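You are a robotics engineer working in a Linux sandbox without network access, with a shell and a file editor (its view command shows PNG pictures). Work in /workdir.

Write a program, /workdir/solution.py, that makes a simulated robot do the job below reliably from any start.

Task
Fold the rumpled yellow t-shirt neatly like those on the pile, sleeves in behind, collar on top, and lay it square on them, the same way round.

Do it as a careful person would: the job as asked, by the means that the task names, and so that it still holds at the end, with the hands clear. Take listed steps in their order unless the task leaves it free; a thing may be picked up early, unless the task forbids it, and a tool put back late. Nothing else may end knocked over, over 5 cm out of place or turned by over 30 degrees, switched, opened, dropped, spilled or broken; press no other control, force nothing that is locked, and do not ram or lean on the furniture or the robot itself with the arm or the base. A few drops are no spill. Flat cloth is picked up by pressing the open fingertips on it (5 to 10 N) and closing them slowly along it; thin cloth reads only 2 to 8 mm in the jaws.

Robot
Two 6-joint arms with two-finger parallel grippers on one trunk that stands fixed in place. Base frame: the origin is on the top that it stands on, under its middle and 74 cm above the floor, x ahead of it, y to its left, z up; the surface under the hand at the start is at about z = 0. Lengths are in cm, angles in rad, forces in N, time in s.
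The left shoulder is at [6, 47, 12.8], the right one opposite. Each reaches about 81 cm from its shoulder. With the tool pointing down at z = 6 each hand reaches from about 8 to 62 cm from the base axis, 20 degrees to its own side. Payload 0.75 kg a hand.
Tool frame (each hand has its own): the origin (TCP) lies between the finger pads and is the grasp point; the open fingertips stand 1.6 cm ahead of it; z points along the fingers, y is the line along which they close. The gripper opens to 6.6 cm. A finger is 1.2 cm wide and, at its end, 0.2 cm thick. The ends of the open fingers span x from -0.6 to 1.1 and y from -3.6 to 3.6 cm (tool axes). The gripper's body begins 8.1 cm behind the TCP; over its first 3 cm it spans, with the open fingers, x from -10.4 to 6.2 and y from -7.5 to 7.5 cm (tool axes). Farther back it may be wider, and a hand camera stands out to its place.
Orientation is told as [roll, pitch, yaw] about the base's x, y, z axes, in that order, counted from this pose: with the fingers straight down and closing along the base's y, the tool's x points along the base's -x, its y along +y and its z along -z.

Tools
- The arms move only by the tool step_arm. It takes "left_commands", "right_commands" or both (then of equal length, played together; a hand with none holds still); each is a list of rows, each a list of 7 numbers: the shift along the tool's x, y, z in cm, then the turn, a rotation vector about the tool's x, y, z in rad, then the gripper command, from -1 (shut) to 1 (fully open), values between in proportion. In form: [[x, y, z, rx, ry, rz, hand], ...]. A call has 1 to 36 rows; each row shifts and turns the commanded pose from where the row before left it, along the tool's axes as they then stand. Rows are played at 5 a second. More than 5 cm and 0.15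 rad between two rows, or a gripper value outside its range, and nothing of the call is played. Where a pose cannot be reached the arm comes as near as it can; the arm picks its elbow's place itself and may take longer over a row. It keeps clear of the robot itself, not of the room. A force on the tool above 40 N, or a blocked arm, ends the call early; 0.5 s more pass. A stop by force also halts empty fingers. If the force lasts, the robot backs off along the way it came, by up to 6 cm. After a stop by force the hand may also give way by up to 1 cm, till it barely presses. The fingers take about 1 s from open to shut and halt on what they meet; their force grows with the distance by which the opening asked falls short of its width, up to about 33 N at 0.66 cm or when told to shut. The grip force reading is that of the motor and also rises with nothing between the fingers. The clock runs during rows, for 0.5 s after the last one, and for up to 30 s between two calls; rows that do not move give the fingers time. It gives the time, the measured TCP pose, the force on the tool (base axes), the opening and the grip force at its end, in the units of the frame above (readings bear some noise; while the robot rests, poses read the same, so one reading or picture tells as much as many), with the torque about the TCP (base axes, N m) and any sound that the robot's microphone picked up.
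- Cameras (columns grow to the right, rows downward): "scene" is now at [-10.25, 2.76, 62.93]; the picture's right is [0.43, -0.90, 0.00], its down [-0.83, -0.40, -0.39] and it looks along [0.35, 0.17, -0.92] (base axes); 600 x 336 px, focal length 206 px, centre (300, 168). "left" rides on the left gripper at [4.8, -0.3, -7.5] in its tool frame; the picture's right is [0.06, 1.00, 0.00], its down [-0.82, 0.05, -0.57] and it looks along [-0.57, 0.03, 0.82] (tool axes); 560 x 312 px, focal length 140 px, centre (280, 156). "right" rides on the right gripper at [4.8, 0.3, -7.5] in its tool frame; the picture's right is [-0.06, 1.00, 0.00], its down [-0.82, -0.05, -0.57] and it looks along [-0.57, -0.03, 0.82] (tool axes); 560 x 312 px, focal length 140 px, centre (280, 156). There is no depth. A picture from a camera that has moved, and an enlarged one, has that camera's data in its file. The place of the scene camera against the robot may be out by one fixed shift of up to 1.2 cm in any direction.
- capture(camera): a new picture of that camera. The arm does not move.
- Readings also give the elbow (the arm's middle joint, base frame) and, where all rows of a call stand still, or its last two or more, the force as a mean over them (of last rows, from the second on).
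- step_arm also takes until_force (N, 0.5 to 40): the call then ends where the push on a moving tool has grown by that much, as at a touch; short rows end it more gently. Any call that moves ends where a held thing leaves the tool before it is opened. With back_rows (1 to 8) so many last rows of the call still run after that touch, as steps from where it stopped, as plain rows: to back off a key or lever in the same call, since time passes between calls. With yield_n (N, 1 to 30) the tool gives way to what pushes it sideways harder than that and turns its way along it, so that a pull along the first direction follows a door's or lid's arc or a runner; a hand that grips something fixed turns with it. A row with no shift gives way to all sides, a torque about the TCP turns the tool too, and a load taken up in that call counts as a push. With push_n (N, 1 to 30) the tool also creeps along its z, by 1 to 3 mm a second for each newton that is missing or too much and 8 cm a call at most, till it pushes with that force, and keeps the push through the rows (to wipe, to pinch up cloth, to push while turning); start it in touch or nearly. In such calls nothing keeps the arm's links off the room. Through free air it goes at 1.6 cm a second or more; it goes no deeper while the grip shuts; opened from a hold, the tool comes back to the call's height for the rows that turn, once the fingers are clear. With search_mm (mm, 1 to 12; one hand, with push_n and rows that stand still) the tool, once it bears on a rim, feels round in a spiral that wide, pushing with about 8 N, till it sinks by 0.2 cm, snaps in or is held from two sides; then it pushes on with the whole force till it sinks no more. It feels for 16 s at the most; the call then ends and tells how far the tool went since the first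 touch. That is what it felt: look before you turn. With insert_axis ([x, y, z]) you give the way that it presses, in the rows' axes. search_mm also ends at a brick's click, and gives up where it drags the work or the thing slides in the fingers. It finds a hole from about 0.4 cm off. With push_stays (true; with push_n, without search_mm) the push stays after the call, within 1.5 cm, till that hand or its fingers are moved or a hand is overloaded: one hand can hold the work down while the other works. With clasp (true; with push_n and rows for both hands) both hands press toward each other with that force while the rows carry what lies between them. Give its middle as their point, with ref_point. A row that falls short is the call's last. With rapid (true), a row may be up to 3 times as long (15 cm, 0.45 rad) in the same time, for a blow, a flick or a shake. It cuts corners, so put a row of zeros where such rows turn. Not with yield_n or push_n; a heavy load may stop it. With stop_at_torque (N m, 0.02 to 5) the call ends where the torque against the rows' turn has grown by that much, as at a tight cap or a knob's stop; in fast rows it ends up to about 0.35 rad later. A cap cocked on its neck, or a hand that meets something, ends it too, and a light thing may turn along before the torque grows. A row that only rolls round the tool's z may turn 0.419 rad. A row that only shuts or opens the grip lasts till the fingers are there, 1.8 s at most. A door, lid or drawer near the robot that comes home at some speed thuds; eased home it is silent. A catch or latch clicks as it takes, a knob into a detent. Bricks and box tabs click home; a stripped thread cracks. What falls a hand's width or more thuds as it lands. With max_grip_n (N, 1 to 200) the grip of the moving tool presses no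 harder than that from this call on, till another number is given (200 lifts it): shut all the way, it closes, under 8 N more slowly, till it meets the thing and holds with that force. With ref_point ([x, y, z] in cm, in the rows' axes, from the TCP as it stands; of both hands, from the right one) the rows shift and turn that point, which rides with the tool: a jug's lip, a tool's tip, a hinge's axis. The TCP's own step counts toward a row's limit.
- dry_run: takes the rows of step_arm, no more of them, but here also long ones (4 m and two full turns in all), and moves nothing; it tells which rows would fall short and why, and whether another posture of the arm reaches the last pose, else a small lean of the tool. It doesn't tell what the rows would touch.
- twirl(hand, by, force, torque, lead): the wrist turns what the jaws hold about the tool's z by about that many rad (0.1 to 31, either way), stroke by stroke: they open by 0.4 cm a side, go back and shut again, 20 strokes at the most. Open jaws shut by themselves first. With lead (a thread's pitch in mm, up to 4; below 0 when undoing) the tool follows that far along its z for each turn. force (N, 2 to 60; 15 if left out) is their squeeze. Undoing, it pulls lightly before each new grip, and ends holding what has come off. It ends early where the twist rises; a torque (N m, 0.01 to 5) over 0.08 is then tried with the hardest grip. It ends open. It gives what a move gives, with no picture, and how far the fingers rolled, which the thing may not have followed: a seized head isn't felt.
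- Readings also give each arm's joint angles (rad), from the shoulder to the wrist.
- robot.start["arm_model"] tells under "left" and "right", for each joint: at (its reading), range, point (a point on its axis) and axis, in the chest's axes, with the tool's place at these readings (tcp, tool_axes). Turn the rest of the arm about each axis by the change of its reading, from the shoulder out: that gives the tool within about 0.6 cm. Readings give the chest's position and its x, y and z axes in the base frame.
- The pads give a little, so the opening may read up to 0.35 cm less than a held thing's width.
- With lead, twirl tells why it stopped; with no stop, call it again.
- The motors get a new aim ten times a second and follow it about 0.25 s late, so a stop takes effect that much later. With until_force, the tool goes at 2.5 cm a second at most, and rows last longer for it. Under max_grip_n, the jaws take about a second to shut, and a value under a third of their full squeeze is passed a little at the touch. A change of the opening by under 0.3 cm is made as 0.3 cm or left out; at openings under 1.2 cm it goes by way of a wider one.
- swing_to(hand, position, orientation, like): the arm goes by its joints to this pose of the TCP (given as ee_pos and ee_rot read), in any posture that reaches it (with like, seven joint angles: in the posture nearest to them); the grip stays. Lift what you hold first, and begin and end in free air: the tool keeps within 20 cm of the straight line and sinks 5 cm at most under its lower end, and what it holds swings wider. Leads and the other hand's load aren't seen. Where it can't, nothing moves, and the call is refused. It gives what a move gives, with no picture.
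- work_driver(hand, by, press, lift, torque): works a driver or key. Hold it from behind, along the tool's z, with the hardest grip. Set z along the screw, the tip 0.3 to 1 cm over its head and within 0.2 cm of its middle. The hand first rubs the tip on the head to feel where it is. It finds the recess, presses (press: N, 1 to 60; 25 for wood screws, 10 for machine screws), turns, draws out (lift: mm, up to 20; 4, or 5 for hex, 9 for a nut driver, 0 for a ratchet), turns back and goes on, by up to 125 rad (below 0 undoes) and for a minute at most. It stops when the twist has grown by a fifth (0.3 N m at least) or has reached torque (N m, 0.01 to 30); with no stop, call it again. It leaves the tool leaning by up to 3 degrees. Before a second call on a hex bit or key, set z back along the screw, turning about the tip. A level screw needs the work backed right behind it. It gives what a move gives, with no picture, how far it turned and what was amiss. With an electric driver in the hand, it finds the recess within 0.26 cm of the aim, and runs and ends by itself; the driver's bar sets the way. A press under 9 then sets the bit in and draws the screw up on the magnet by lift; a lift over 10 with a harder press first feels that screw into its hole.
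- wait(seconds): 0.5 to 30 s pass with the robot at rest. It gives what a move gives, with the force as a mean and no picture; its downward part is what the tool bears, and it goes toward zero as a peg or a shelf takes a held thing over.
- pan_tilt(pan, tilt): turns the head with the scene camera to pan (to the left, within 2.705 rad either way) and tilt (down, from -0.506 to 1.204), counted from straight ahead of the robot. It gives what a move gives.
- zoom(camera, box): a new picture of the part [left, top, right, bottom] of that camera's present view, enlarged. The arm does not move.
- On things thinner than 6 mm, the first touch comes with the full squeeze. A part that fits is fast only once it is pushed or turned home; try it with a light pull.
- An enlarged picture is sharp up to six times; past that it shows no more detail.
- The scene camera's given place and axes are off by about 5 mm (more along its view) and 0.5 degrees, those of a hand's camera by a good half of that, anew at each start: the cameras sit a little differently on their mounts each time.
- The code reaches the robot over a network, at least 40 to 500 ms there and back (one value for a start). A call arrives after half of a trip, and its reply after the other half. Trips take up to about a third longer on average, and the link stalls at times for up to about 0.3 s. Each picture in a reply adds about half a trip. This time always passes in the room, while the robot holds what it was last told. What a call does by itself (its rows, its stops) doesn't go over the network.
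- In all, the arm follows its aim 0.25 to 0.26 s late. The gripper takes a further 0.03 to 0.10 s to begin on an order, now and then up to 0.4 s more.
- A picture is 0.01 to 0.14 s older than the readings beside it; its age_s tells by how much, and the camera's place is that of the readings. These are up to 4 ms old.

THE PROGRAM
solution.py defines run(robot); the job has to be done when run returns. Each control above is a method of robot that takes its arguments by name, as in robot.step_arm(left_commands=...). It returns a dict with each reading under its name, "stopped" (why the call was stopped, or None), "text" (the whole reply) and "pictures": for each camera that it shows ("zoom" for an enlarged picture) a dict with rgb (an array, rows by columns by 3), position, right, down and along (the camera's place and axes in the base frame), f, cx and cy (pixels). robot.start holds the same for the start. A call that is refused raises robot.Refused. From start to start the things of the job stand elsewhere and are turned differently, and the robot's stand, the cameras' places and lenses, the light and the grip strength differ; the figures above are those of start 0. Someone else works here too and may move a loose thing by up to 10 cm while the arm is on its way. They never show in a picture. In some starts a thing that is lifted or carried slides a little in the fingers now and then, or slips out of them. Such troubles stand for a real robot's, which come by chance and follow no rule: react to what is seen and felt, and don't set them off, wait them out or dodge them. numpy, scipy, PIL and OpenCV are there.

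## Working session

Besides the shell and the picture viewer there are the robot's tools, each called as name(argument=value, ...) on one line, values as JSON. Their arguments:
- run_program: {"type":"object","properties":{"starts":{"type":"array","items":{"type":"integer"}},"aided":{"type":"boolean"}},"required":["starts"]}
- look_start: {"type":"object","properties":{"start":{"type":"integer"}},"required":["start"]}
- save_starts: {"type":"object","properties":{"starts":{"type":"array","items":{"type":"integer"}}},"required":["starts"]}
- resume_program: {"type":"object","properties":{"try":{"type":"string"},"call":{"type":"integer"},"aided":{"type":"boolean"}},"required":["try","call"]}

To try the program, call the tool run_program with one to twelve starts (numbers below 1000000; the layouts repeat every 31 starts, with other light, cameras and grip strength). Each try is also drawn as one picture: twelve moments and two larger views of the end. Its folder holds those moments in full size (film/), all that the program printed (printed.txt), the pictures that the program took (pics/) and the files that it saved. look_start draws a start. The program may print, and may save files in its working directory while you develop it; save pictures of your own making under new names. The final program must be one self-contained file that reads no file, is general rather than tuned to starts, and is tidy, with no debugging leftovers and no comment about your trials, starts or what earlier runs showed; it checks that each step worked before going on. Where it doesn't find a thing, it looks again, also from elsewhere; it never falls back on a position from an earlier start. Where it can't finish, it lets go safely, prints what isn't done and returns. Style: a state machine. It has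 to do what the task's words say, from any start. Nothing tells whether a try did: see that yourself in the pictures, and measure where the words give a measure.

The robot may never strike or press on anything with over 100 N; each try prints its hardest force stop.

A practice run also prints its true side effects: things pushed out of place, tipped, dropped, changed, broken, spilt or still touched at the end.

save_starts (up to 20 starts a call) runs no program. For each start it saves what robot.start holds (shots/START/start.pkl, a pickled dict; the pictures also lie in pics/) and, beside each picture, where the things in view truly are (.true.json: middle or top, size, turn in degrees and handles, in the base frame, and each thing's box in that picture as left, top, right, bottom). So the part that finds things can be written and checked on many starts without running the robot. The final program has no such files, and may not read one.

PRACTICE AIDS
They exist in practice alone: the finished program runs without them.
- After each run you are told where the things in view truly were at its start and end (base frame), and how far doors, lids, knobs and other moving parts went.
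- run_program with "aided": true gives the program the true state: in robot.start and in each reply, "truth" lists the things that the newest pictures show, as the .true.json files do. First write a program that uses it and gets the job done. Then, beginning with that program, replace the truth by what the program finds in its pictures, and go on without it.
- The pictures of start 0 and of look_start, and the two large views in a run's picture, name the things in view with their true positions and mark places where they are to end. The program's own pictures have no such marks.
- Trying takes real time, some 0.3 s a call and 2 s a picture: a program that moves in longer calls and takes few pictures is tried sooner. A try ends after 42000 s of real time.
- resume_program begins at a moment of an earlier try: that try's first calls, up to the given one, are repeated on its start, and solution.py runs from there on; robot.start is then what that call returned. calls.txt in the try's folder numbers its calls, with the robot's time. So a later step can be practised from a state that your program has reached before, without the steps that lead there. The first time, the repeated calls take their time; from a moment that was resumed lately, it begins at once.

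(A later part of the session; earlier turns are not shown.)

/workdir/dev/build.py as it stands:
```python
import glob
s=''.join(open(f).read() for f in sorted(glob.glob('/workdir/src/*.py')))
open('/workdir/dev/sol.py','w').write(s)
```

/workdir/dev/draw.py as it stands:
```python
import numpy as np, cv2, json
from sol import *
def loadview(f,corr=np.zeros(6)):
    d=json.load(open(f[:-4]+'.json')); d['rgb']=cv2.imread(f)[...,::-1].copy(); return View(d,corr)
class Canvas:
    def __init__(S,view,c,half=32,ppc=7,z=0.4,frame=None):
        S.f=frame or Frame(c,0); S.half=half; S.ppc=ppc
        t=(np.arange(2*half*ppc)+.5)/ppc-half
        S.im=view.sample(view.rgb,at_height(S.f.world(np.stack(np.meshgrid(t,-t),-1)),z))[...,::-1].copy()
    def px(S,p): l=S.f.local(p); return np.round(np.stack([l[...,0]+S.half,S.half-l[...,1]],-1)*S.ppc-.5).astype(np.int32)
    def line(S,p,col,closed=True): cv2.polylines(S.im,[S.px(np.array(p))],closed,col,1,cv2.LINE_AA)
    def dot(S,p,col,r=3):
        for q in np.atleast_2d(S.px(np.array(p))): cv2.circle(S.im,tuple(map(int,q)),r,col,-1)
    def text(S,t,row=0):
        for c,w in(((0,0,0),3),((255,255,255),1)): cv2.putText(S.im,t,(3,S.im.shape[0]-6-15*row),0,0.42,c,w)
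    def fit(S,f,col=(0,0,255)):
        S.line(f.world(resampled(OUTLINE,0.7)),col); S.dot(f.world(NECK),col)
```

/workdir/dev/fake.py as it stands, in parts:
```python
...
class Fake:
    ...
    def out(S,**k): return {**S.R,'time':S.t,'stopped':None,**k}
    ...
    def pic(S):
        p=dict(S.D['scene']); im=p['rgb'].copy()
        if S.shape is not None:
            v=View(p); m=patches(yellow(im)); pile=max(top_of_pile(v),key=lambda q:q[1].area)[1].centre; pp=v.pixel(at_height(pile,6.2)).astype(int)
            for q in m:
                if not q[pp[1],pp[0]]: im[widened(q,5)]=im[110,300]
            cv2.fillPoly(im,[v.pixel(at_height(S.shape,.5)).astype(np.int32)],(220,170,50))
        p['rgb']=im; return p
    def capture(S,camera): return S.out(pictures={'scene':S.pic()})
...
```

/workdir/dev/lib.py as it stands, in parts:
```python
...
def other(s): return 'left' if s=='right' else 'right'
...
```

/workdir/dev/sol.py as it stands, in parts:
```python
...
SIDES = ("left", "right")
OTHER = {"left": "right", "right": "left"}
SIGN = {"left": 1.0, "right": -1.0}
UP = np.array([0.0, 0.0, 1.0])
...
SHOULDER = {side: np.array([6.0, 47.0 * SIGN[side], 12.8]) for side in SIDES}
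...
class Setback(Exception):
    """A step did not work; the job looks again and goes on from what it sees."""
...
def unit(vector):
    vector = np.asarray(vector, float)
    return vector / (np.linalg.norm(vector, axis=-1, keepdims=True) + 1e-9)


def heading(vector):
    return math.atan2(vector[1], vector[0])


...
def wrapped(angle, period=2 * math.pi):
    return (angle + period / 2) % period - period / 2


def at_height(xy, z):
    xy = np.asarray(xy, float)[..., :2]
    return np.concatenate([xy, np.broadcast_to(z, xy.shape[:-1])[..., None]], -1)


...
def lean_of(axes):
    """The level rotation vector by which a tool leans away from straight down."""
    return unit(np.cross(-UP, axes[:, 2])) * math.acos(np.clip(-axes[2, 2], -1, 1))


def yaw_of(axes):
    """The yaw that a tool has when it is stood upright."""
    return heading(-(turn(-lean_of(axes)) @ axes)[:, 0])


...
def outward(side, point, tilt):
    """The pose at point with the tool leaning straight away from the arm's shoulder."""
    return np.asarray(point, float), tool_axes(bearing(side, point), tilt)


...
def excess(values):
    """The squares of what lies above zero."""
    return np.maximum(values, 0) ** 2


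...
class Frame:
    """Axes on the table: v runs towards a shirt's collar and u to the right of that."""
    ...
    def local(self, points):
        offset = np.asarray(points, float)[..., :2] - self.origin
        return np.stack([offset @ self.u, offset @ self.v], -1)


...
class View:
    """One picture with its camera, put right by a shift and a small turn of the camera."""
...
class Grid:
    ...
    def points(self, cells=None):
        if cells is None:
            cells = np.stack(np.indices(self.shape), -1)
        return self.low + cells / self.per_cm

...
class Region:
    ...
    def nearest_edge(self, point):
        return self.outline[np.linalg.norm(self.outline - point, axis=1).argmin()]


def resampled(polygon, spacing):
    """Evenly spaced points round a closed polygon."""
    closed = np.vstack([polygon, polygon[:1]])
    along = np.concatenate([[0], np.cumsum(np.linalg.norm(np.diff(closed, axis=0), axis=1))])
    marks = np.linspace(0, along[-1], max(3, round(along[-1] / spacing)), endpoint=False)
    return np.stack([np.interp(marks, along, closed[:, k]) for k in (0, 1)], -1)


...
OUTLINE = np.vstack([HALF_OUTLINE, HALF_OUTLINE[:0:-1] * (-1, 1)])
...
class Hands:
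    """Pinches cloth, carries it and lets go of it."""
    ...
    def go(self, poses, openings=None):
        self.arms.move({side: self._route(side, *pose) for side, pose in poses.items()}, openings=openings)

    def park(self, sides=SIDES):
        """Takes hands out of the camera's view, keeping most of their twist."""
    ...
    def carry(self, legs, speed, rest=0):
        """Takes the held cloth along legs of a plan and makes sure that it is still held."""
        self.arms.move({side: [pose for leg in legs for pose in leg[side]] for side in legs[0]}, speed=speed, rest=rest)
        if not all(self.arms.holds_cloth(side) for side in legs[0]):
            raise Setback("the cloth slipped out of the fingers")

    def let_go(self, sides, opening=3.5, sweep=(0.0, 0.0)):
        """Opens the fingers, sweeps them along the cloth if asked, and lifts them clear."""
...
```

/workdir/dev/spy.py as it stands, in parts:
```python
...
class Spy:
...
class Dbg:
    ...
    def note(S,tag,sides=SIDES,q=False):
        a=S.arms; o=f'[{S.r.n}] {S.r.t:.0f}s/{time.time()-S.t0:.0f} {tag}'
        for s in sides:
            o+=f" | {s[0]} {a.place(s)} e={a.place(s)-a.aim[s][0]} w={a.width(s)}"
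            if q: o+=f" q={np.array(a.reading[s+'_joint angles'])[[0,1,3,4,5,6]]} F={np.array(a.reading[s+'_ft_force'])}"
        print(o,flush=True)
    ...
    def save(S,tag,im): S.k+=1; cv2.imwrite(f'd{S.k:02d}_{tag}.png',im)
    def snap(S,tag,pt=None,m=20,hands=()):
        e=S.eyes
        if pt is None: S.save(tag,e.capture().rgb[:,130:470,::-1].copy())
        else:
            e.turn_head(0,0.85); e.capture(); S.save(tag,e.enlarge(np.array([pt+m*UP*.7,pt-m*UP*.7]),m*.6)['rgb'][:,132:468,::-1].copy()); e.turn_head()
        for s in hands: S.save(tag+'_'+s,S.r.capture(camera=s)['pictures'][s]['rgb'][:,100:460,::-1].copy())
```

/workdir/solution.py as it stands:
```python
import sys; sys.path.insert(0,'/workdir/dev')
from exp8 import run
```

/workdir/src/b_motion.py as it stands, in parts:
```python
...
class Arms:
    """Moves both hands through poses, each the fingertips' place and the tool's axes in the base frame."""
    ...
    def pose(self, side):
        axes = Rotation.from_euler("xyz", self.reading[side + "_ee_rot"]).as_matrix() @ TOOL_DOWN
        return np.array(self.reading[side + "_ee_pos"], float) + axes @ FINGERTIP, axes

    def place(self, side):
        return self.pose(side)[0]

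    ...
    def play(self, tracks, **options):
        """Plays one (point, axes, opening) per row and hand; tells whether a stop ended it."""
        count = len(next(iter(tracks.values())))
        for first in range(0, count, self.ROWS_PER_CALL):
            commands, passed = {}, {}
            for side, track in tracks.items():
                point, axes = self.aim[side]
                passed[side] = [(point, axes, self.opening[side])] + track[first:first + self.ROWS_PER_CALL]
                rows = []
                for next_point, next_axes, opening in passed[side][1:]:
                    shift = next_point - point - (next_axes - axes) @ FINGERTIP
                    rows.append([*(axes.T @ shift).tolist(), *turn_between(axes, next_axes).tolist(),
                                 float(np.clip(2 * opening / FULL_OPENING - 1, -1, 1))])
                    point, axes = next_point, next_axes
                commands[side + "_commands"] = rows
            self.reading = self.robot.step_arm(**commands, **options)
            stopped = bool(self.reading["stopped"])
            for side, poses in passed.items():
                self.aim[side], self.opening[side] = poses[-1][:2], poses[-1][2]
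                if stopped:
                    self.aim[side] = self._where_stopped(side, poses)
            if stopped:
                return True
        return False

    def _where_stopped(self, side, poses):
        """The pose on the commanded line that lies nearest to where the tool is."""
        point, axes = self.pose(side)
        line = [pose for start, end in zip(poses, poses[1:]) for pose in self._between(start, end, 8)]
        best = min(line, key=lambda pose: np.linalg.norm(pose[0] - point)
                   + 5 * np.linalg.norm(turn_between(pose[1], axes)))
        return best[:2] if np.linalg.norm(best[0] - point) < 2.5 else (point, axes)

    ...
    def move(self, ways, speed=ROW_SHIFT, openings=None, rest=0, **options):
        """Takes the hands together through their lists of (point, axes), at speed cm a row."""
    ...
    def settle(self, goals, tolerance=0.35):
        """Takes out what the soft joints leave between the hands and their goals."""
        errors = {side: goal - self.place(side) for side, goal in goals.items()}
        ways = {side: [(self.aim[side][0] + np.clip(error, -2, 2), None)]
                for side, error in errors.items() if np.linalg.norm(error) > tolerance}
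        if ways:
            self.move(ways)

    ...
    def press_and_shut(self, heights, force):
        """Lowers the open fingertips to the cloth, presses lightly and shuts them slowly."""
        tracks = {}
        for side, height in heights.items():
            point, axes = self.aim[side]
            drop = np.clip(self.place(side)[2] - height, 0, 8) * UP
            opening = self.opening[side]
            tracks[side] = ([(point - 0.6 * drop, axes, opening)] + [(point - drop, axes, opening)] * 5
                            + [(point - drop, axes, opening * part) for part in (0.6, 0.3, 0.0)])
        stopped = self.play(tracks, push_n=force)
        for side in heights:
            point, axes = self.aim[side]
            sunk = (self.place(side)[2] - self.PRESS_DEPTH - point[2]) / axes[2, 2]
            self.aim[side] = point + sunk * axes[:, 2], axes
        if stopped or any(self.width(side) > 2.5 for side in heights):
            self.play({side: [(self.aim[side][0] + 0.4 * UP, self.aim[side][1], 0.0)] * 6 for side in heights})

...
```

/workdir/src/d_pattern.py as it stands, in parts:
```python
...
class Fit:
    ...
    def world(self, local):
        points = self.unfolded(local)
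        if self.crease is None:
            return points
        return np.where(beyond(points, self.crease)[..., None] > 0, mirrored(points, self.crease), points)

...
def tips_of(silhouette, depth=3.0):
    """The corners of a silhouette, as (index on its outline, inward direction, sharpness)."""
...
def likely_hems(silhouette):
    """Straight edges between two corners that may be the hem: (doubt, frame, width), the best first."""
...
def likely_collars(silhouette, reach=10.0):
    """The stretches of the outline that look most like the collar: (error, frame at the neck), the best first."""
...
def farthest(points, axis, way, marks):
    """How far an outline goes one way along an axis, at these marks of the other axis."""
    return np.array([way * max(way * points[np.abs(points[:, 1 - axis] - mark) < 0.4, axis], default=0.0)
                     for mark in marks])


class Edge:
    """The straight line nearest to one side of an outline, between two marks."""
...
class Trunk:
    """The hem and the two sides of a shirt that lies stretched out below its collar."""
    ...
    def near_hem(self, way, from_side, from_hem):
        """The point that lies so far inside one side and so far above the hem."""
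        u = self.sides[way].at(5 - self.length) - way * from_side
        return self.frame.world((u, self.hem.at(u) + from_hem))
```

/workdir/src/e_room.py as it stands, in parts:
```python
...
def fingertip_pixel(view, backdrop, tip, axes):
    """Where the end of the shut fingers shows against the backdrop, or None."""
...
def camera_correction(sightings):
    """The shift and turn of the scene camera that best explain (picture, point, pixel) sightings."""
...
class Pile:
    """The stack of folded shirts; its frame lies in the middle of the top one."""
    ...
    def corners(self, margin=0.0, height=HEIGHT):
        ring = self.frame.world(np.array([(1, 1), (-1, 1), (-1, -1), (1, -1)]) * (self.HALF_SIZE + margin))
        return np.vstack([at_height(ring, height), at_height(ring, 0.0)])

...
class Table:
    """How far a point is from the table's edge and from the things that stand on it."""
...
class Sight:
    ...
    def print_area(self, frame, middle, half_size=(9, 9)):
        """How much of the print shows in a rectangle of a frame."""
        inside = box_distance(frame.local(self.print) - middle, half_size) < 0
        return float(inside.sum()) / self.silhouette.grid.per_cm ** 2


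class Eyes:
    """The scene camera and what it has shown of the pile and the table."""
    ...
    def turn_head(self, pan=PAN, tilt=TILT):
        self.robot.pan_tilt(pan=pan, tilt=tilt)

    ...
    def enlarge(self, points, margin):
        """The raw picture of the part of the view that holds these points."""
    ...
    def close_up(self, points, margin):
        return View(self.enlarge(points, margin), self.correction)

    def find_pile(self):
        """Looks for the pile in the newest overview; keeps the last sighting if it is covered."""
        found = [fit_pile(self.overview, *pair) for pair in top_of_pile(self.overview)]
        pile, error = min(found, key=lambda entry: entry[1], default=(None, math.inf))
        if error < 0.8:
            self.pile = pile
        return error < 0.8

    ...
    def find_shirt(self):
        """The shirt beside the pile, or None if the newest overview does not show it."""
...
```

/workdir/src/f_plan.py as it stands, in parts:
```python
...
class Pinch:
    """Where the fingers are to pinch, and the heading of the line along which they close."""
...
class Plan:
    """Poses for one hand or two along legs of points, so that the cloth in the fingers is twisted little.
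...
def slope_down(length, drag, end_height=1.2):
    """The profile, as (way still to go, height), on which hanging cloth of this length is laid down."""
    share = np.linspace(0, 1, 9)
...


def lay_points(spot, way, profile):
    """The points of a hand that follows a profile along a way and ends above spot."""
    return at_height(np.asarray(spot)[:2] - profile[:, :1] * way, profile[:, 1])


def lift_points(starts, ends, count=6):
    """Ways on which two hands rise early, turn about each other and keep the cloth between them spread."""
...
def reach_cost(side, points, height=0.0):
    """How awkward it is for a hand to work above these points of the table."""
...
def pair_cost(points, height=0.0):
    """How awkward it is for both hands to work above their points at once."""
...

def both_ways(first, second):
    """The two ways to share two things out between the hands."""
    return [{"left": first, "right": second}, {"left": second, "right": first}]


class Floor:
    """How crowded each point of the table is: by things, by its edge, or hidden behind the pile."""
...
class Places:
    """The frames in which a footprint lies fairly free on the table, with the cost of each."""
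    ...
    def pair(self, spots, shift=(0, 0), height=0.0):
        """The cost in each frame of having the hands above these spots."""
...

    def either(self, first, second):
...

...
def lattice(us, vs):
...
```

```bash
cd /workdir; python - <<'EOF'
b=open('src/b_motion.py').read()
b=b.replace('''            stopped = bool(self.reading["stopped"])
''','''            stopped = self.reading["stopped"]
''').replace('''                    self.aim[side] = self._where_stopped(side, poses)''','''                    self.aim[side] = self.pose(side) if "measured" in stopped else self._where_stopped(side, poses)''')
b=b.replace('''        for side in heights:
            point, axes = self.aim[side]
            sunk =''','''        for side in () if stopped else heights:
            point, axes = self.aim[side]
            sunk =''')
open('src/b_motion.py','w').write(b)
EOF
python dev/build.py
cat > dev/exp9.py <<'EOF'
from spy import *
H=math.pi/2
NV=43.2; SHIRT=OUTLINE-(0,NV)
FLAT=np.vstack([resampled(SHIRT,5),lattice((-8,0,8),(-33,-22,-11))])
def fold_spots(g): return both_ways((g*9.4,-3.3),(g*9.0,-41.2))
PROF=dict(A=np.array([(41,35.5),(35,32),(29,25.5),(23,18.5),(16,13),(10,8.2),(5,4.5),(0,1.2)]),B=np.array([(37,35.5),(32,32),(16,16.5),(8,8.7),(0,1.2)]))
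UP2=dict(H=np.array([(1,5),(4,10),(8,14),(12,15.3),(19,15.3)]),L=np.array([(1,5),(4,9.5),(8,12),(14,12)]),X=np.array([(1,5),(4,10),(8,14),(13,16),(18,16),(22,14.5)]))
TRANS=dict(E=np.array([(31,24),(31,18),(20,16),(12,10),(5,4.5),(0,1.8)]),P=np.array([(27,24),(22,21),(11,11.5),(0,1.8)]),M=np.array([(30,24),(28,20.5),(20,17.5),(10,9),(0,1.8)]))
class X(Dbg):
    def __init__(S,robot,V):
        S.r=Spy(robot); S.V=V; S.arms=Arms(S.r); S.eyes=Eyes(S.r); S.hands=Hands(S.arms); S.t0=time.time()
        S.nre=0; S.dots=[]; S.last=None; S.nlay=0
    def look(S,tag,park=True,F=None):
        if park: S.hands.park()
        S.eyes.capture(); S.eyes.find_pile(); S.sight=s=S.eyes.find_shirt(); t=S.T()
        if s is None: raise Setback('no shirt')
        print(f'[{S.r.n}] {S.r.t:.0f}s look {tag} area={s.silhouette.area:.0f}',t and (t['own_corners'],t['neck'],t['lies_open'],t['top_z']),flush=True)
        if F is None: C=Canvas(s.view,s.silhouette.centre)
        else:
            C=Canvas(s.view,None,26,9,.8,Frame(F.world((0,-21)),F.angle))
            for u in(-9.4,9.4): C.dot(F.world([(u,v) for v in range(-44,3,3)]),(255,255,255),1)
            l=F.local(s.silhouette.outline); vs=(-41,-33,-25,-19,-13,-7,-4); print('   edges',farthest(l,0,-1,vs),farthest(l,0,1,vs),'ends',farthest(l,1,-1,(-7,0,7)),farthest(l,1,1,(-5.3,0,5.3)))
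        for p,c in S.dots: C.dot(p[:2],c)
        S.dots=[]; S.save(tag,C.im); return s.silhouette
    def calibrate(S):
        e=S.eyes; e.turn_head(); S.hands.go(Hands.REST,dict.fromkeys(SIDES,0.0)); bg=e.capture(); L=[]
        for x,y,t in ((18,28,.6),(45,25,.1)):
            S.hands.go({s:outward(s,(x,y*SIGN[s],11),t) for s in SIDES})
            for s in SIDES:
                tip,R=S.arms.pose(s); p=e.enlarge(tip,7); m=fingertip_pixel(View(p),bg,tip,R)
                if m is not None: L.append((p,tip,m))
        e.correction,err=camera_correction(L); print('cal',len(L),e.correction[:3],err,list(e.correction))
        S.hands.park(); e.table=Table(e.capture()); e.find_pile(); S.floor=Floor(e); S.pile_side='left' if e.pile.frame.origin[1]>0 else 'right'
        S.survey()
    def survey(S):
        t=time.process_time(); S.gp=-1 if S.eyes.pile.frame.v[0]>0 else 1; S.strips={}; pr=PROF[S.V['prof']]
        for g in(1,-1):
            fp=np.vstack([FLAT[g*FLAT[:,0]<9],lattice([g*10.5],np.linspace(-43,-2,8)),lattice([-g*28],(-10,-17)),lattice([-g*19],(-43,-32))]); pl=Places(S.floor,fp)
            later=np.minimum(*(pl.pair(sp)+pl.pair(sp,(g*19,0),15) for sp in fold_spots(-g)))+pl.pair({s:(S.gp*SIGN[s]*7,-22) for s in SIDES})
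            later+=.3*wrapped(pl.angles-S.eyes.pile.frame.angle)**2
            for k,sp in enumerate(fold_spots(g)): S.strips[g,k]=pl.best(later+pl.lay(sp,(g,0),pr))
        print('   strips',{k:(round(c,1),F.world((0,-21)).round().tolist(),round(math.degrees(F.angle))) for k,(c,F) in S.strips.items()})
        S.flats={}
        for way in(1,-1):
            pl=Places(S.floor,np.vstack([FLAT,lattice((-12,0,12),[-47 if way>0 else 5])]))
            nxt=np.min([c+pl.pair(fold_spots(g)[k]) for (g,k),(c,_) in S.strips.items()],0)
            S.flats[way]=pl,nxt-nxt.min()+.5*pl.either((-13,-41.5 if way>0 else -4),(13,-41.5 if way>0 else -4))
        print('   survey cpu %.1f'%(time.process_time()-t))
    def plan(S,starts,legs,tw=1.): return Plan(S.eyes.pile,starts,legs,tw)
    def pinch(S,plan,op,tag,sides=None):
        poses={s:p for s,p in plan.starts.items() if sides is None or s in sides}
        print('   plan',tag,'cost %.1f'%plan.cost,{s:[(round(math.degrees(yaw_of(R))),round(math.degrees(np.linalg.norm(lean_of(R))))) for _,R in [plan.starts[s]]+[l[s][-1] for l in plan.legs]] for s in plan.starts},flush=True)
        if plan.cost>60: raise Setback('plan too costly')
        S.hands.pinch(poses,op); S.note('pinch '+tag,list(poses)); S.dots+=[(S.arms.place(s),(0,0,255)) for s in poses]
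    def lay_legs(S,first,spots,way,profile):
        lay={s:lay_points(spots[s],way,profile) for s in SIDES}
        up={s:at_height(first[s],max(first[s][2],3)+1) for s in SIDES}
        a,b=(unit(d['left']-d['right'])[:2] for d in(up,{s:lay[s][0] for s in SIDES}))
        lift=lift_points(up,{s:lay[s][0] for s in SIDES})
        return [{s:np.vstack([up[s],lift[s]]) for s in SIDES},{s:lay[s][1:] for s in SIDES}]
    def release(S,how,way,op=3.2):
        a=S.arms
        if how=='spread':
            a.move({s:[(a.aim[s][0]-(a.place(s)[2]+.2)*UP,None)] for s in SIDES},speed=1)
            a.play({s:[(*a.aim[s],o) for o in(1.3,2.4,op+.3)] for s in SIDES}); S.hands.let_go(SIDES,op+.3)
        elif how=='brush': S.hands.let_go(SIDES,3,3.5*way)
        elif how=='slim': S.hands.let_go(SIDES,1.5,3*way)
        else: S.hands.let_go(SIDES,op)
    def shake_out(S,sil):
        a=S.arms; S.last='shake'; S.nlay=0
        tips=sorted(tips_of(sil),key=lambda t:-(-0.1*t[2]+np.linalg.norm(sil.outline[t[0]]-sil.centre))); k,inw,_=tips[S.nre%min(3,len(tips))]; S.nre+=1
        pin=Pinch(sil.outline[k]+2.3*inw,heading(inw)+H,0.5,0.7); opts=[]; pl=Places(S.floor,lattice((-6,0,6),np.arange(-50,1,6.25)))
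        for s in SIDES:
            c,F=pl.best(sum(pl.pair({s:(0,0),OTHER[s]:(0,v)}) for v in(-48,-36))+reach_cost(s,pl.world((0,-55)),53)+2*(1-SIGN[s]*pl.v[:,1]))
            lay=lay_points(F.origin,F.v,slope_down(51,4,6)); g=pin.point
            P=S.plan({s:pin},[{s:np.array([at_height(g,14),at_height((3*g+lay[0])/4,38),lay[0]])},{s:lay[1:]}],0.1); opts.append((c+P.cost+4*(s==S.pile_side),s,F,P))
        c,s,F,P=min(opts,key=lambda o:o[0]); o=OTHER[s]; print('   trail',[round(x[0],1) for x in opts],F.origin,np.degrees(F.angle))
        S.pinch(P,4,'tip'); S.hands.carry(P.legs[:1],4.5,rest=3); S.hands.carry(P.legs[1:],4)
        sil=S.look('trail',False); l=F.local(sil.outline); tip=sil.outline[l[:,1].argmin()]
        near=sil.grid.points()[sil.mask]; near=near[np.linalg.norm(near-tip,axis=1)<4]; inw=unit(near.mean(0)-tip); pin=Pinch(tip+2.0*inw,heading(inw)+H,0.3,1)
        d=min(np.linalg.norm(a.place(s)-pin.point)+4,51); opts=[]; pr=slope_down(30,6,1.5); pl=Places(S.floor,lattice(np.linspace(-d/2,d/2,7),(-30,-22,-15,-7,0)))
        for k in (1,-1):
            sp={sd:(-k*SIGN[sd]*d/2,0) for sd in SIDES}; uc=sp[s][0]
            c,G=pl.best(pl.lay(sp,(0,1),pr)+pl.either((.8*uc,-14),(-.1*uc,-26))+1.5*(1-k*pl.v[:,0])); opts.append((c+8*(k!=S.V['k']),G,sp))
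        c,G,sp=min(opts,key=lambda o:o[0]); print('   d',d,[round(x[0],1) for x in opts],G.origin,np.degrees(G.angle))
        P=S.plan({s:a.aim[s],o:pin},S.lay_legs({s:a.aim[s][0],o:pin.point},{x:G.world(sp[x]) for x in SIDES},G.v,pr),0.3)
        S.pinch(P,3.2,'low',[o]); S.hands.carry(P.legs[:1],4,rest=3); S.hands.carry(P.legs[1:],3.5); S.hands.let_go(SIDES)
    def flat_lay(S,pins,spots,way,op,tag,flip):
        pr=slope_down(40,S.V['drag']); pl,nxt=S.flats[way]; opts=[]
        for pp,sp in zip(both_ways(*pins),both_ways(*spots)):
            first={s:p.point for s,p in pp.items()}; c0=float(pair_cost({s:p[:2] for s,p in first.items()}))
            c,G=pl.best(nxt+pl.lay(sp,(0,way),pr)); opts.append((c0+c,c,pp,sp,G,first))
        best=min(o[0] for o in opts); plans=[]
        for tot,c,pp,sp,G,first in opts:
            if tot<best+15:
                P=S.plan(pp,S.lay_legs(first,{s:G.world(sp[s]) for s in SIDES},way*G.v,pr),.7); plans.append((tot+P.cost,P,G))
        c,P,G=min(plans,key=lambda o:o[0]); print('  ',tag,'flip',flip,[(round(o[0],1),round(o[1],1)) for o in opts],G.world((0,-21)),np.degrees(G.angle))
        S.pinch(P,op,tag); S.hands.carry(P.legs[:1],4,rest=3); S.note('hang',q=1); S.snap(tag+'hang',(S.arms.place('left')+S.arms.place('right'))/2-8*UP,20)
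        S.hands.carry(P.legs[1:],3.5); S.dots+=[(S.arms.place(s),(255,0,0)) for s in SIDES]; S.release('plain' if flip else S.V['flatrel'],way*G.v,op); S.last=tag; S.nlay+=1; S.G=G
    def shoulder_lay(S,sil,C):
        u,inset,across,op=S.V['sh']; pa=S.sight.print_area(C,(0,-14),(8,9)); face=1 if pa>4 else -1; pins=[]; spots=[]
        for g in(1,-1):
            e=np.array([g*u,np.interp(u,*HALF_TOP.T)]); n=unit([-g*.45,-1]); p=C.world(e); q=sil.nearest_edge(p)
            if np.linalg.norm(q-p)<2: p=q
            nw=C.world(n)-C.origin; pins.append(Pinch(p+inset*nw,heading(nw)+(0 if across else H),.3,2)); spots.append((e+inset*n)*(face,1)-(face*g*(-.3 if across else .7),0))
        print('   print',pa); S.flat_lay(pins,spots,1,op,'shoulder',face<0)
    def hem_lay(S,corners,angle,up):
        face=1 if up else -1; w=np.linalg.norm(corners[0]-corners[1]); h=float(np.clip(w-1,23,25.5))/2
        S.flat_lay([Pinch(c,angle+(H if up else 0),.3,3) for c in corners],[(face*g*(h+(0 if up else .8)),-41.5) for g in(1,-1)],-1,3.2,'hem',not up)
    def fold_one(S,T):
        V=S.V; opts=[]; pr=PROF[V['prof']]; C=T.collar; F=T.frame
        for (g,k),(c,G) in S.strips.items():
            pts=both_ways(C.world((g*9.4,-3.3)),T.near_hem(g,6.3,2.0))[k]; opts.append((c+float(pair_cost(pts)),g,k,G,pts))
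        opts.sort(key=lambda o:o[0]); plans=[]
        for c,g,k,G,pts in opts[:2]:
            d=np.linalg.norm(pts['left']-pts['right']); sp={s:np.array(p) for s,p in fold_spots(g)[k].items()}
            top=max(sp,key=lambda s:sp[s][1]); sp[top][1]=-3.3+V['stretch']/2; sp[OTHER[top]][1]=sp[top][1]-max(d,36.8)-V['stretch']
            pins={s:Pinch(pts[s],F.angle+H,.3,8) for s in SIDES}; ends={s:G.world(sp[s]) for s in SIDES}
            P=S.plan(pins,S.lay_legs({s:p.point for s,p in pins.items()},ends,g*G.u,pr),3); plans.append((c+P.cost,P,g,G,ends,d))
        c,P,g,G,ends,d=min(plans,key=lambda o:o[0]); print('   fold1',[(round(o[0],1),o[1],o[2]) for o in opts],[round(p[0],1) for p in plans],'d',d)
        S.pinch(P,V['op'],'fold1'); S.dots=[]; S.hands.carry(P.legs[:1],3.5,rest=3); S.note('hang',q=1); S.snap('f1hang',(S.arms.place('left')+S.arms.place('right'))/2-10*UP,22)
        S.hands.carry(P.legs[1:],V['speed']); S.end_fold(ends,g*G.u,G,'f1'); return g,G
    def end_fold(S,ends,way,G,tag):
        S.arms.settle({s:at_height(p,S.V['zend']) for s,p in ends.items()}); S.note(tag+'laid'); print('   hands',[G.local(S.arms.place(s)) for s in SIDES]); S.dots+=[(S.arms.place(s),(255,0,0)) for s in SIDES]
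        S.snap(tag+'held',hands=['left']); S.release(S.V['rel'],way)
    def refind(S,sil,G):
        cs=[(e+.05*np.linalg.norm(C.origin-G.origin)+.5*abs(wrapped(C.angle-G.angle)),e,C) for e,C in likely_collars(sil,8)]; _,e,C=min(cs,key=lambda c:c[0])
        print('   collar %.2f'%e,G.local(C.origin),'%.0f'%math.degrees(wrapped(C.angle-G.angle)),'print',G.local(S.sight.print.mean(0)) if len(S.sight.print) else None)
        if np.linalg.norm(C.origin-G.origin)>4: C=Frame(G.world((0,farthest(G.local(sil.outline),1,1,[0])[0])),G.angle)
        return C
    def fold_two(S,g,G):
        V=S.V; sil=S.look('f1',F=G); C=S.refind(sil,G); F=Frame(C.origin,G.angle); E=Edge(F.local(sil.outline),0,g,-38,-7); F=Frame(C.origin,G.angle-math.atan(E.slope))
        l=F.local(sil.outline); E=Edge(l,0,g,-38,-7); hem=Edge(l,1,-1,-10 if g>0 else 2,-2 if g>0 else 10); e=g*E.offset; print('   edge1 %.1f rough %.2f hem %.1f'%(e,E.roughness,hem.offset))
        ut=-g*((9.2+18.6-e)/2); uh=-g*(18.0-e); uh=(uh+ut+g*.4)/2; top=(ut,-3.3); low=(uh,hem.at(uh)+2.0); up=UP2[V['up']]; dn=np.array([up[-1]*(.75,.75)+(0,.3),up[-1]*(.5,.5)+(0,.5),up[-1]*(.25,.25)+(0,.8),(0,1.2)]); plans=[]
        for sp in both_ways(top,low):
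            c=float(pair_cost({s:F.world(p) for s,p in sp.items()}))
            if c>60: continue
            ends={s:F.world(np.add(p,(0,V['stretch']*.4*(1 if p is top else -1)))) for s,p in sp.items()}
            P=S.plan({s:Pinch(F.world(p),F.angle+H,.3,8) for s,p in sp.items()},[{s:lay_points(ends[s],-g*F.u,pr) for s in SIDES} for pr in(up,dn)],3); plans.append((c+P.cost,P,ends))
        c,P,ends=min(plans,key=lambda o:o[0]); S.pinch(P,V['op'],'fold2'); S.hands.carry(P.legs[:1],2.5,rest=2); S.snap('f2top',hands=['left']); S.hands.carry(P.legs[1:],2.5); S.end_fold(ends,-g*F.u,F,'f2'); return F
    def transfer(S,G):
        a=S.arms; e=S.eyes; V=S.V; sil=S.look('f2',F=G); C=S.refind(sil,G); F=Frame(C.origin,G.angle); l=F.local(sil.outline); Es=[Edge(l,0,g,-38,-7) for g in(-1,1)]
        F=Frame(F.world(((Es[0].offset+Es[1].offset)/2,0)),G.angle-math.atan((Es[0].slope+Es[1].slope)/2)); l=F.local(sil.outline); vm=1-V['mid']; us=[farthest(l,0,g,[vm])[0] for g in(-1,1)]
        u0,w=(us[0]+us[1])/2,(us[1]-us[0])/2; hw=max(w-V['inset'],6); Pf=e.pile.frame; print('   strip',u0,w,[round(E.roughness,2) for E in Es])
        sp={s:np.array((u0+S.gp*SIGN[s]*hw,vm)) for s in SIDES}; pins={s:Pinch(F.world(sp[s]),F.angle,.6,8) for s in SIDES}; st=V['tstretch']/2
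        up={s:lay_points(F.world(sp[s]+(S.gp*SIGN[s]*st,0)),-F.v,np.array([(1,4),(6,10),(13,17),(19,24)])) for s in SIDES}
        pr=TRANS[V['trans']]+(0,Pile.HEIGHT); ends={s:Pf.world((u0/2+S.gp*SIGN[s]*(hw+st),-10.3)) for s in SIDES}; lay={s:lay_points(ends[s],-Pf.v,pr) for s in SIDES}
        far=OTHER[S.pile_side]; off=lay[far]-SHOULDER[far]; over=np.maximum(np.linalg.norm(off,axis=1)-76.5,0); over[-1]=0; print('   over',over)
        lay={s:lay[s]-at_height(unit(off[:,:2])*over[:,None],0.) for s in SIDES}
        legs=[up,lift_points({s:up[s][-1] for s in SIDES},{s:lay[s][0] for s in SIDES}),{s:lay[s][1:] for s in SIDES}]
        P=S.plan(pins,legs,4); S.pinch(P,V['top'],'middle'); c=lambda:(a.place('left')+a.place('right'))/2-11*UP
        S.hands.carry(P.legs[:1],2.5); S.hands.carry(P.legs[1:2],2.5,rest=3); S.note('above',q=1); S.snap('above',c(),18,['right'])
        S.hands.carry(P.legs[2:],2); a.settle({s:lay[s][-1] for s in SIDES}); S.note('onpile',q=1); S.snap('onpile',hands=['right'])
        S.release(V['rel'],-Pf.v); S.hands.park(); e.capture()
        v=e.close_up(at_height(Pf.origin,7),17); C=Canvas(v,Pf.origin,20,11,8,Pf); C.dot(resampled(e.pile.corners()[:4,:2],1.5),(0,0,255),1); S.save('end',C.im); t=S.T()
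        print('END',t and (t['top_z'],t['lies_open'],Pf.local(np.array(t['own_corners']+[t['neck']])).tolist(),Pf.local(np.array(t['corners'])).round(1).tolist()),flush=True)
        s=S.pile_side; q=at_height(Pf.origin,7); S.hands.go({s:outward(s,q+at_height(10*unit((SHOULDER[s]-q)[:2]),7),.9)}); S.save('side',S.r.capture(camera=s)['pictures'][s]['rgb'][:,124:436,::-1].copy()); S.hands.park()
    def run(S):
        S.calibrate(); loop=0
        while S.r.t<S.V['cap']+45:
            try:
                sil=S.look(f'L{loop}'); loop+=1; ce,C=likely_collars(sil)[0]; hems=likely_hems(sil); T=None; late=S.r.t>S.V['cap']
                if S.last in('shoulder','hem'): hems=sorted([(c-5*(np.linalg.norm(F.origin-S.G.world((0,-43)))<9),F,w) for c,F,w in hems],key=lambda h:h[0])
                print('   collar %.2f'%ce,'hems',[round(float(h[0]),1) for h in hems[:3]])
                if ce<.3 and sil.area>900:
                    T=Trunk(sil,C); pa=S.sight.print_area(C,(0,-15)); print('   trunk len %.1f wid %.1f rough %.2f print %.0f skew %.0f'%(T.length,T.width,T.roughness,pa,math.degrees(wrapped(T.frame.angle-C.angle))))
                    if pa>30 and (T.length>41 and T.width>27.5 and T.roughness<.8 or (late or S.nlay>2) and T.length>38 and T.width>25): break
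                if hems and hems[0][0]<3.5 and not(S.last=='hem' and ce<.3):
                    _,F,w=hems[0]; S.hem_lay([F.world((g*(w/2-2.3),1.7)) for g in(1,-1)],F.angle,S.sight.print_area(F,(0,28))>10)
                elif ce<.28 and sil.area>550 and S.nlay<4: S.shoulder_lay(sil,C)
                else: S.shake_out(sil)
            except Setback as x:
                S.note('SETBACK '+str(x),q=1); print(S.r.last.get('text','')[:300]); S.snap('setback')
                try: S.hands.let_go(SIDES)
                except Setback: pass
        else: return
        S.transfer(S.fold_two(*S.fold_one(T)))
V1,V2,V3=(12.5,1.5,0,3.),(12.5,1.3,1,3.2),(10.5,1.4,0,3.)
BASE=dict(cap=150,k=1,drag=6,sh=V1,flatrel='spread',prof='A',op=3.2,stretch=1.6,speed=2.5,zend=1.0,rel='brush',up='H',mid=23.2,inset=2.3,top=4.,tstretch=1.,trans='E')
VAR={2:dict(),5:dict(sh=V2,rel='slim',trans='P'),14:dict(sh=V3,k=-1,prof='B',up='L',trans='M'),24:dict(op=4.2,up='X',rel='slim',top=5.),
 4:dict(sh=V2,k=-1,op=2.4,trans='M'),9:dict(sh=V3,rel='slim',up='X',trans='P',stretch=3),15:dict(k=-1,flatrel='plain',prof='B',trans='P',top=5.),25:dict(sh=V2,up='L',op=4.2,stretch=.5),
 21:dict(sh=V3,op=2.4,rel='slim',inset=1.8),28:dict(prof='B',stretch=3,trans='M',speed=4),30:dict(sh=V2,k=-1,up='X',zend=.6,speed=1.5),12:dict(sh=V3,flatrel='plain',zend=.6,trans='P')}
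def run(robot):
    sys.stdout=open('log.txt','w'); no=int(re.findall(r'start(\d+)',os.getcwd())[-1]); x=X(robot,{**BASE,**VAR.get(no,{})}); print(VAR.get(no))
    try: x.run()
    except Exception: traceback.print_exc(file=sys.stdout); x.note('CRASH',q=1); print((x.r.last or {}).get('text','')[:400])
    sys.stdout.flush()
EOF
cat > /tmp/ft/t9.py <<'EOF'
import sys; sys.path.insert(0,'/workdir/dev')
from fake import *; import exp9
from exp9 import *
exp9.camera_correction=lambda L:(np.zeros(6),0)
X.snap=lambda *a,**k:None
Fake.capture=lambda S,camera:S.out(pictures={camera:S.pic()})
r=Fake(int(sys.argv[1])); x=X(r,{**BASE,**VAR.get(int(sys.argv[2]),{})}); x.calibrate(); sil=x.look('a'); t=time.time()
x.shake_out(sil); print('T',time.time()-t); t=time.time()
r.shape=Frame((14,16),math.pi*1.1).world(SHIRT); sil=x.look('b'); ce,C=likely_collars(sil)[0]; print(ce,C.origin); x.shoulder_lay(sil,Frame((14,16),math.pi*1.1)); print('T',time.time()-t); t=time.time()
r.shape=x.G.world(SHIRT); sil=x.look('c'); _,F,w=likely_hems(sil)[0]; x.hem_lay([F.world((g*(w/2-2.3),1.7)) for g in(1,-1)],F.angle,True); print('T',time.time()-t); t=time.time()
r.shape=x.G.world(SHIRT); sil=x.look('d'); T=Trunk(sil,x.G); print(T.length,T.width,T.roughness); g,G=x.fold_one(T); print('T',time.time()-t); t=time.time()
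r.shape=G.world(np.stack([g*np.minimum(g*SHIRT[:,0],9.4),SHIRT[:,1]],-1)); F=x.fold_two(g,G)
r.shape=G.world(np.stack([np.clip(SHIRT[:,0],-9.4,9.4),SHIRT[:,1]],-1)); x.transfer(F); print('T',time.time()-t)
EOF
cd /tmp/ft; python t9.py 2 2 2>&1 | grep -v '^\[' | cut -c1-230
```

```text
cal 1 [0. 0. 0.] 0 [np.float64(0.0), np.float64(0.0), np.float64(0.0), np.float64(0.0), np.float64(0.0), np.float64(0.0)]
   strips {(1, 0): (5.5, [35.0, 17.0], 45), (1, 1): (7.2, [30.0, 17.0], -98), (-1, 0): (3.7, [29.0, 19.0], 75), (-1, 1): (4.5, [36.0, 17.0], -68)}
   survey cpu 0.3
   trail [1.2, 9.2] [30.5 48.1] 75.0
   plan tip cost 0.3 {'left': [(-58, 0), (-59, 84), (-27, 36)]}
   d 42.34625585246802 [2.2, 10.7] [56.3 12.2] -14.999999999999998
   plan low cost 0.2 {'left': [(-27, 36), (-14, 24), (-14, 12)], 'right': [(74, 15), (73, 24), (66, 12)]}
T 0.5293962955474854
0.15274103743264214 [13.8 16. ]
   print 0.0
   shoulder flip True [(3.3, 3.2), (67.7, 2.0)] [34.1 12. ] 0.0
   plan shoulder cost 0.7 {'left': [(-11, 0), (-38, 24), (-38, 12)], 'right': [(49, 0), (41, 48), (47, 24)]}
T 0.5120396614074707
   hem flip False [(54.4, 2.5), (4.9, 4.9)] [32.6 12. ] 0.0
   plan hem cost 3.2 {'left': [(-5, 0), (-18, 60), (-25, 24)], 'right': [(6, 0), (22, 96), (33, 12)]}
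T 0.4659910202026367
43.0987662663361 30.982688942304645 0.08968037772436152
   fold1 [(5.3, -1, 0), (6.0, 1, 0), (8.3, 1, 1), (89.0, -1, 1)] [14.5, 8.8] d 37.79985171544259
   plan fold1 cost 2.9 {'left': [(0, 25), (41, 24), (34, 12)], 'right': [(3, 0), (62, 84), (80, 24)]}
   hands [array([ 9.4, -2.5]), array([  9. , -41.9])]
T 0.5874159336090088
   edges [-15.5 -15.6 -15.5 -15.6 -23.  -20.4 -15.7] [9.4 9.5 9.5 9.6 9.5 9.4 9.4] ends [-43.2 -42.9 -43.2] [0.8 0.1 1.1]
   collar 0.17 [-0.3  0.3] 1 print None
   edge1 9.8 rough 0.08 hem -43.5
   plan fold2 cost 0.5 {'left': [(43, 0), (39, 12), (39, 0)], 'right': [(46, 0), (48, 0), (47, 0)]}
   hands [array([-9. , -2.7]), array([ -8.4, -42.1])]
   edges [-9.4 -9.2 -9.2 -9.4 -9.4 -9.3 -9.3] [ 9.6  9.7  9.8 10.   9.9  9.8  9.7] ends [-43.5 -43.4 -43.5] [ 0.6 -0.2  0.8]
   collar 0.19 [0.2 0. ] 1 print None
   strip 0.03597392354435147 9.488047465808403 [0.09, 0.07]
   over [0. 0. 0. 0. 0. 0.]
   plan middle cost 480.4 {'left': [(-43, 30), (-43, 36), (-81, 60), (-80, 36)], 'right': [(105, 50), (82, 96), (38, 60), (39, 24)]}
Traceback (most recent call last):
  File "/tmp/ft/t9.py", line 13, in <module>
    r.shape=G.world(np.stack([np.clip(SHIRT[:,0],-9.4,9.4),SHIRT[:,1]],-1)); x.transfer(F); print('T',time.time()-t)
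                                                                             ~~~~~~~~~~^^^
  File "/workdir/dev/exp9.py", line 151, in transfer
    P=S.plan(pins,legs,4); S.pinch(P,V['top'],'middle'); c=lambda:(a.place('left')+a.place('right'))/2-11*UP
                           ~~~~~~~^^^^^^^^^^^^^^^^^^^^^
  File "/workdir/dev/exp9.py", line 53, in pinch
    if plan.cost>60: raise Setback('plan too costly')
                     ^^^^^^^^^^^^^^^^^^^^^^^^^^^^^^^^
sol.Setback: plan too costly
```

```bash
cd /tmp/ft; cat > dbg.py <<'EOF'
import sys; sys.path.insert(0,'/workdir/dev')
from sol import *
np.set_printoptions(precision=1,suppress=True,linewidth=200)
pile=Pile(Frame((22.8,-20),0))
for c in [(20,5),(29,17),(35,5),(45,0),(45,15)]:
  o=f'{c} '
  for ang in (-90,-75,-60,-45,-30,0,30,45,60,75,90):
    F=Frame(c,math.radians(ang)); pins={s:Pinch(F.world((-SIGN[s]*7,0)),F.angle,.6,8) for s in SIDES}
    P=Plan(pile,pins,[]); err=[round(math.degrees(wrapped(yaw_of(R)+math.pi/2-F.angle,math.pi))) for _,R in P.starts.values()]
    o+=f'| {ang}: {P.cost:.0f} {err}'
  print(o)
EOF
python dbg.py
```

```text
(20, 5) | -90: 1 [-3, -18]| -75: 4 [-3, -38]| -60: 2 [-2, 11]| -45: 1 [2, -6]| -30: 1 [1, -8]| 0: 2 [-3, 23]| 30: 1 [1, 4]| 45: 1 [-1, 3]| 60: 1 [-3, 3]| 75: 1 [0, 3]| 90: 2 [-16, -17]
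(29, 17) | -90: 2 [0, 26]| -75: 1 [-3, 5]| -60: 1 [-2, -1]| -45: 1 [-2, 3]| -30: 1 [3, 1]| 0: 0 [0, -2]| 30: 1 [-6, -5]| 45: 2 [6, -15]| 60: 5 [3, -41]| 75: 10 [0, -61]| 90: 29 [-2, -80]
(35, 5) | -90: 2 [21, 2]| -75: 1 [-3, 1]| -60: 1 [-3, 0]| -45: 1 [-3, 3]| -30: 1 [2, -9]| 0: 1 [0, 7]| 30: 1 [0, 5]| 45: 1 [-2, -1]| 60: 2 [1, -26]| 75: 6 [-1, -45]| 90: 11 [-2, -65]
(45, 0) | -90: 28 [79, 1]| -75: 12 [60, -1]| -60: 5 [41, -2]| -45: 4 [21, 21]| -30: 1 [1, -1]| 0: 1 [-1, 1]| 30: 1 [1, -1]| 45: 2 [-1, -21]| 60: 5 [-3, -41]| 75: 11 [1, -60]| 90: 28 [-1, -79]
(45, 15) | -90: 6 [25, 28]| -75: 1 [12, 7]| -60: 0 [-2, 1]| -45: 0 [-2, -1]| -30: 1 [-1, -2]| 0: 1 [2, 0]| 30: 3 [-1, -32]| 45: 9 [2, -58]| 60: 33 [-1, -78]| 75: 111 [2, 83]| 90: 250 [0, 68]
```

```bash
cd /workdir; python - <<'EOF'
f=open('src/f_plan.py').read()
f=f.replace('''def both_ways(''','''def snug_cost(points):
    """How awkward it is for hands that work close together to lean away from each other."""
    return sum(20 * excess(0.2 - (unit(points[side] - points[OTHER[side]])
                                  * unit(SHOULDER[side][:2] - points[side])).sum(-1)) for side in SIDES)


def both_ways(''')
open('src/f_plan.py','w').write(f)
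e=open('dev/exp9.py').read()
e=e.replace("+pl.pair({s:(S.gp*SIGN[s]*7,-22) for s in SIDES})\n","\n            mid={s:(S.gp*SIGN[s]*7,-22) for s in SIDES}; later+=pl.pair(mid)+pl.pair(mid,(0,14),24)+snug_cost({s:pl.world(p) for s,p in mid.items()})\n")
e=e.replace("(1,4),(6,10),(13,17),(19,24)","(1,4),(5,10),(10,17),(14,24)")
open('dev/exp9.py','w').write(e)
EOF
python dev/build.py; cd /tmp/ft; for s in 2 5 28 30 25 13 19 0; do echo == $s; python t9.py $s $s 2>&1 | grep -E 'strips|plan|Error|Setback|over|fold1' | sed -e 's/{.left.: \[.*//' | tr '\n' ' ' | cut -c1-700; echo; done
```

```text
== 2
   strips {(1, 0): (11.3, [32.0, 14.0], 38), (1, 1): (15.5, [15.0, 15.0], -68), (-1, 0): (10.0, [32.0, 20.0], 15), (-1, 1): (10.4, [27.0, 16.0], -60)}    plan tip cost 0.3     plan low cost 0.2     plan shoulder cost 0.7     plan hem cost 3.2     fold1 [(11.6, 1, 0), (13.9, -1, 0), (16.6, 1, 1), (103.4, -1, 1)] [18.0, 28.1] d 38.13132587850752    plan fold1 cost 6.4  [53] 94s/3 pinch fold1 | l [48.3  4.6  0.8] e=[0.  0.  0.6] w=0.3 | r [10.2  4.7  0.8] e=[-0.  -0.2  0.6] w=0.3    plan fold2 cost 0.5     over [0. 0. 0. 0. 0. 0.]    plan middle cost 4.9  

== 5
   strips {(1, 0): (4.7, [32.0, 12.0], 38), (1, 1): (8.0, [17.0, 13.0], -68), (-1, 0): (8.6, [30.0, 17.0], 30), (-1, 1): (6.4, [29.0, 14.0], -53)}    plan tip cost 0.3     plan low cost 0.1     plan shoulder cost 0.7     plan hem cost 1.4     fold1 [(5.3, 1, 0), (8.7, 1, 1), (13.9, -1, 0), (75.7, -1, 1)] [9.9, 10.6] d 37.85894254409416    plan fold1 cost 4.7  [53] 95s/3 pinch fold1 | l [48.9  0.6  0.8] e=[0.  0.  0.6] w=0.3 | r [11.4  5.8  0.8] e=[-0.  -0.1  0.6] w=0.3    plan fold2 cost 0.5     over [0. 0. 0. 0.]    plan middle cost 2.6  

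== 28
   strips {(1, 0): (10.0, [30.0, 16.0], 38), (1, 1): (19.9, [17.0, 15.0], -68), (-1, 0): (9.4, [31.0, 16.0], 7), (-1, 1): (17.2, [29.0, 20.0], -60)}    plan tip cost 0.3     plan low cost 0.1     plan shoulder cost 0.8     plan hem cost 3.5     fold1 [(10.6, 1, 0), (21.1, 1, 1), (23.7, -1, 0), (123.0, -1, 1)] [16.7, 23.8] d 37.93787033356609    plan fold1 cost 6.2  [53] 94s/3 pinch fold1 | l [50.9  2.6  0.8] e=[-0.   0.   0.6] w=0.3 | r [13.4  8.   0.8] e=[-0.   0.   0.6] w=0.3    plan fold2 cost 0.6     over [0. 0. 0. 0. 0.]    plan middle cost 4.6  

== 30
   strips {(1, 0): (6.0, [34.0, 12.0], 38), (1, 1): (14.5, [15.0, 13.0], -68), (-1, 0): (8.6, [28.0, 14.0], 60), (-1, 1): (9.7, [27.0, 16.0], -60)}    plan tip cost 0.3     plan low cost 0.2     plan shoulder cost 0.9     plan hem cost 1.3     fold1 [(6.4, 1, 0), (10.8, -1, 0), (15.3, 1, 1), (80.9, -1, 1)] [8.6, 19.8] d 37.96642912874781    plan fold1 cost 2.2  [53] 97s/3 pinch fold1 | l [48.3  2.6  0.8] e=[0.  0.  0.6] w=0.3 | r [10.3  2.9  0.8] e=[ 0.  -0.   0.6] w=0.3    plan fold2 cost 0.5     over [3.5 2.4 0.  0.  0.  0. ]    plan middle cost 5.9  

== 25
   strips {(1, 0): (3.5, [32.0, 8.0], 30), (1, 1): (6.0, [17.0, 11.0], -68), (-1, 0): (7.7, [30.0, 17.0], 30), (-1, 1): (5.0, [27.0, 14.0], -53)}    plan tip cost 0.3     plan low cost 0.1     plan shoulder cost 0.7     plan hem cost 1.4     fold1 [(3.8, 1, 0), (6.9, 1, 1), (9.8, -1, 0), (76.1, -1, 1)] [6.1, 8.9] d 38.01961007612925    plan fold1 cost 2.3  [53] 95s/3 pinch fold1 | l [48.3  2.6  0.8] e=[-0.   0.   0.6] w=0.3 | r [10.3  2.8  0.8] e=[0.  0.1 0.6] w=0.3    plan fold2 cost 0.5     over [0. 0. 0. 0. 0. 0.]    plan middle cost 2.4  

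== 13
   strips {(1, 0): (1.5, [32.0, 4.0], 38), (1, 1): (2.7, [18.0, 2.0], -60), (-1, 0): (3.8, [25.0, 11.0], 68), (-1, 1): (3.1, [23.0, 10.0], -60)}    plan tip cost 0.3     plan low cost 0.2     plan shoulder cost 0.6     plan hem cost 1.4     fold1 [(2.2, 1, 0), (3.1, 1, 1), (4.9, -1, 0), (39.9, -1, 1)] [3.6, 4.6] d 37.799712382265625    plan fold1 cost 1.4  [53] 96s/3 pinch fold1 | l [48.3 -1.4  0.8] e=[-0.   0.1  0.6] w=0.3 | r [10.5 -1.   0.8] e=[0.  0.  0.6] w=0.3    plan fold2 cost 0.7     over [0. 0. 0. 0. 0. 0.]    plan middle cost 2.4  

== 19
   strips {(1, 0): (2.6, [34.0, 6.0], 38), (1, 1): (3.8, [26.0, -2.0], -60), (-1, 0): (4.2, [25.0, 9.0], 68), (-1, 1): (2.8, [34.0, 0.0], -30)}    plan tip cost 0.3     plan low cost 0.3     plan shoulder cost 0.6     plan hem cost 1.3     fold1 [(3.3, 1, 0), (4.2, 1, 1), (5.3, -1, 0), (39.6, -1, 1)] [4.7, 5.8] d 37.966384028622166    plan fold1 cost 1.4  [53] 95s/3 pinch fold1 | l [48.3 -1.4  0.8] e=[-0.   0.   0.6] w=0.3 | r [10.3 -1.   0.8] e=[-0.  -0.1  0.6] w=0.3    plan fold2 cost 0.6     over [0. 0. 0. 0. 0. 0.]    plan middle cost 3.1  

== 0
   strips {(1, 0): (47.0, [53.0, -5.0], 90), (1, 1): (48.2, [29.0, 21.0], -90), (-1, 0): (23.6, [28.0, 22.0], 15), (-1, 1): (31.2, [27.0, 22.0], -60)}    plan tip cost 0.3     plan low cost 0.4     plan shoulder cost 2.8     plan hem cost 12.7     fold1 [(37.4, -1, 0), (47.1, 1, 0), (50.2, 1, 1), (165.6, -1, 1)] [52.6, 49.1] d 37.885289981768764    plan fold1 cost 1.9  [53] 99s/3 pinch fold1 | l [50.3  6.6  0.8] e=[0.  0.  0.6] w=0.3 | r [12.5  9.   0.8] e=[-0.  -0.2  0.6] w=0.3    plan fold2 cost 0.7     over [0. 0. 0. 0. 0. 0.]    plan middle cost 241.8      P=S.plan(pins,legs,4); S.pinch(P,V['top'],'middle'); c=lambda:(a.place('left')+a.place('right'))/2-11*UP     if plan.cost>60: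 raise S
```

```bash
cd /workdir; sed -i 's/exp8/exp9/' solution.py; cat solution.py
```

```text
import sys; sys.path.insert(0,'/workdir/dev')
from exp9 import run
```

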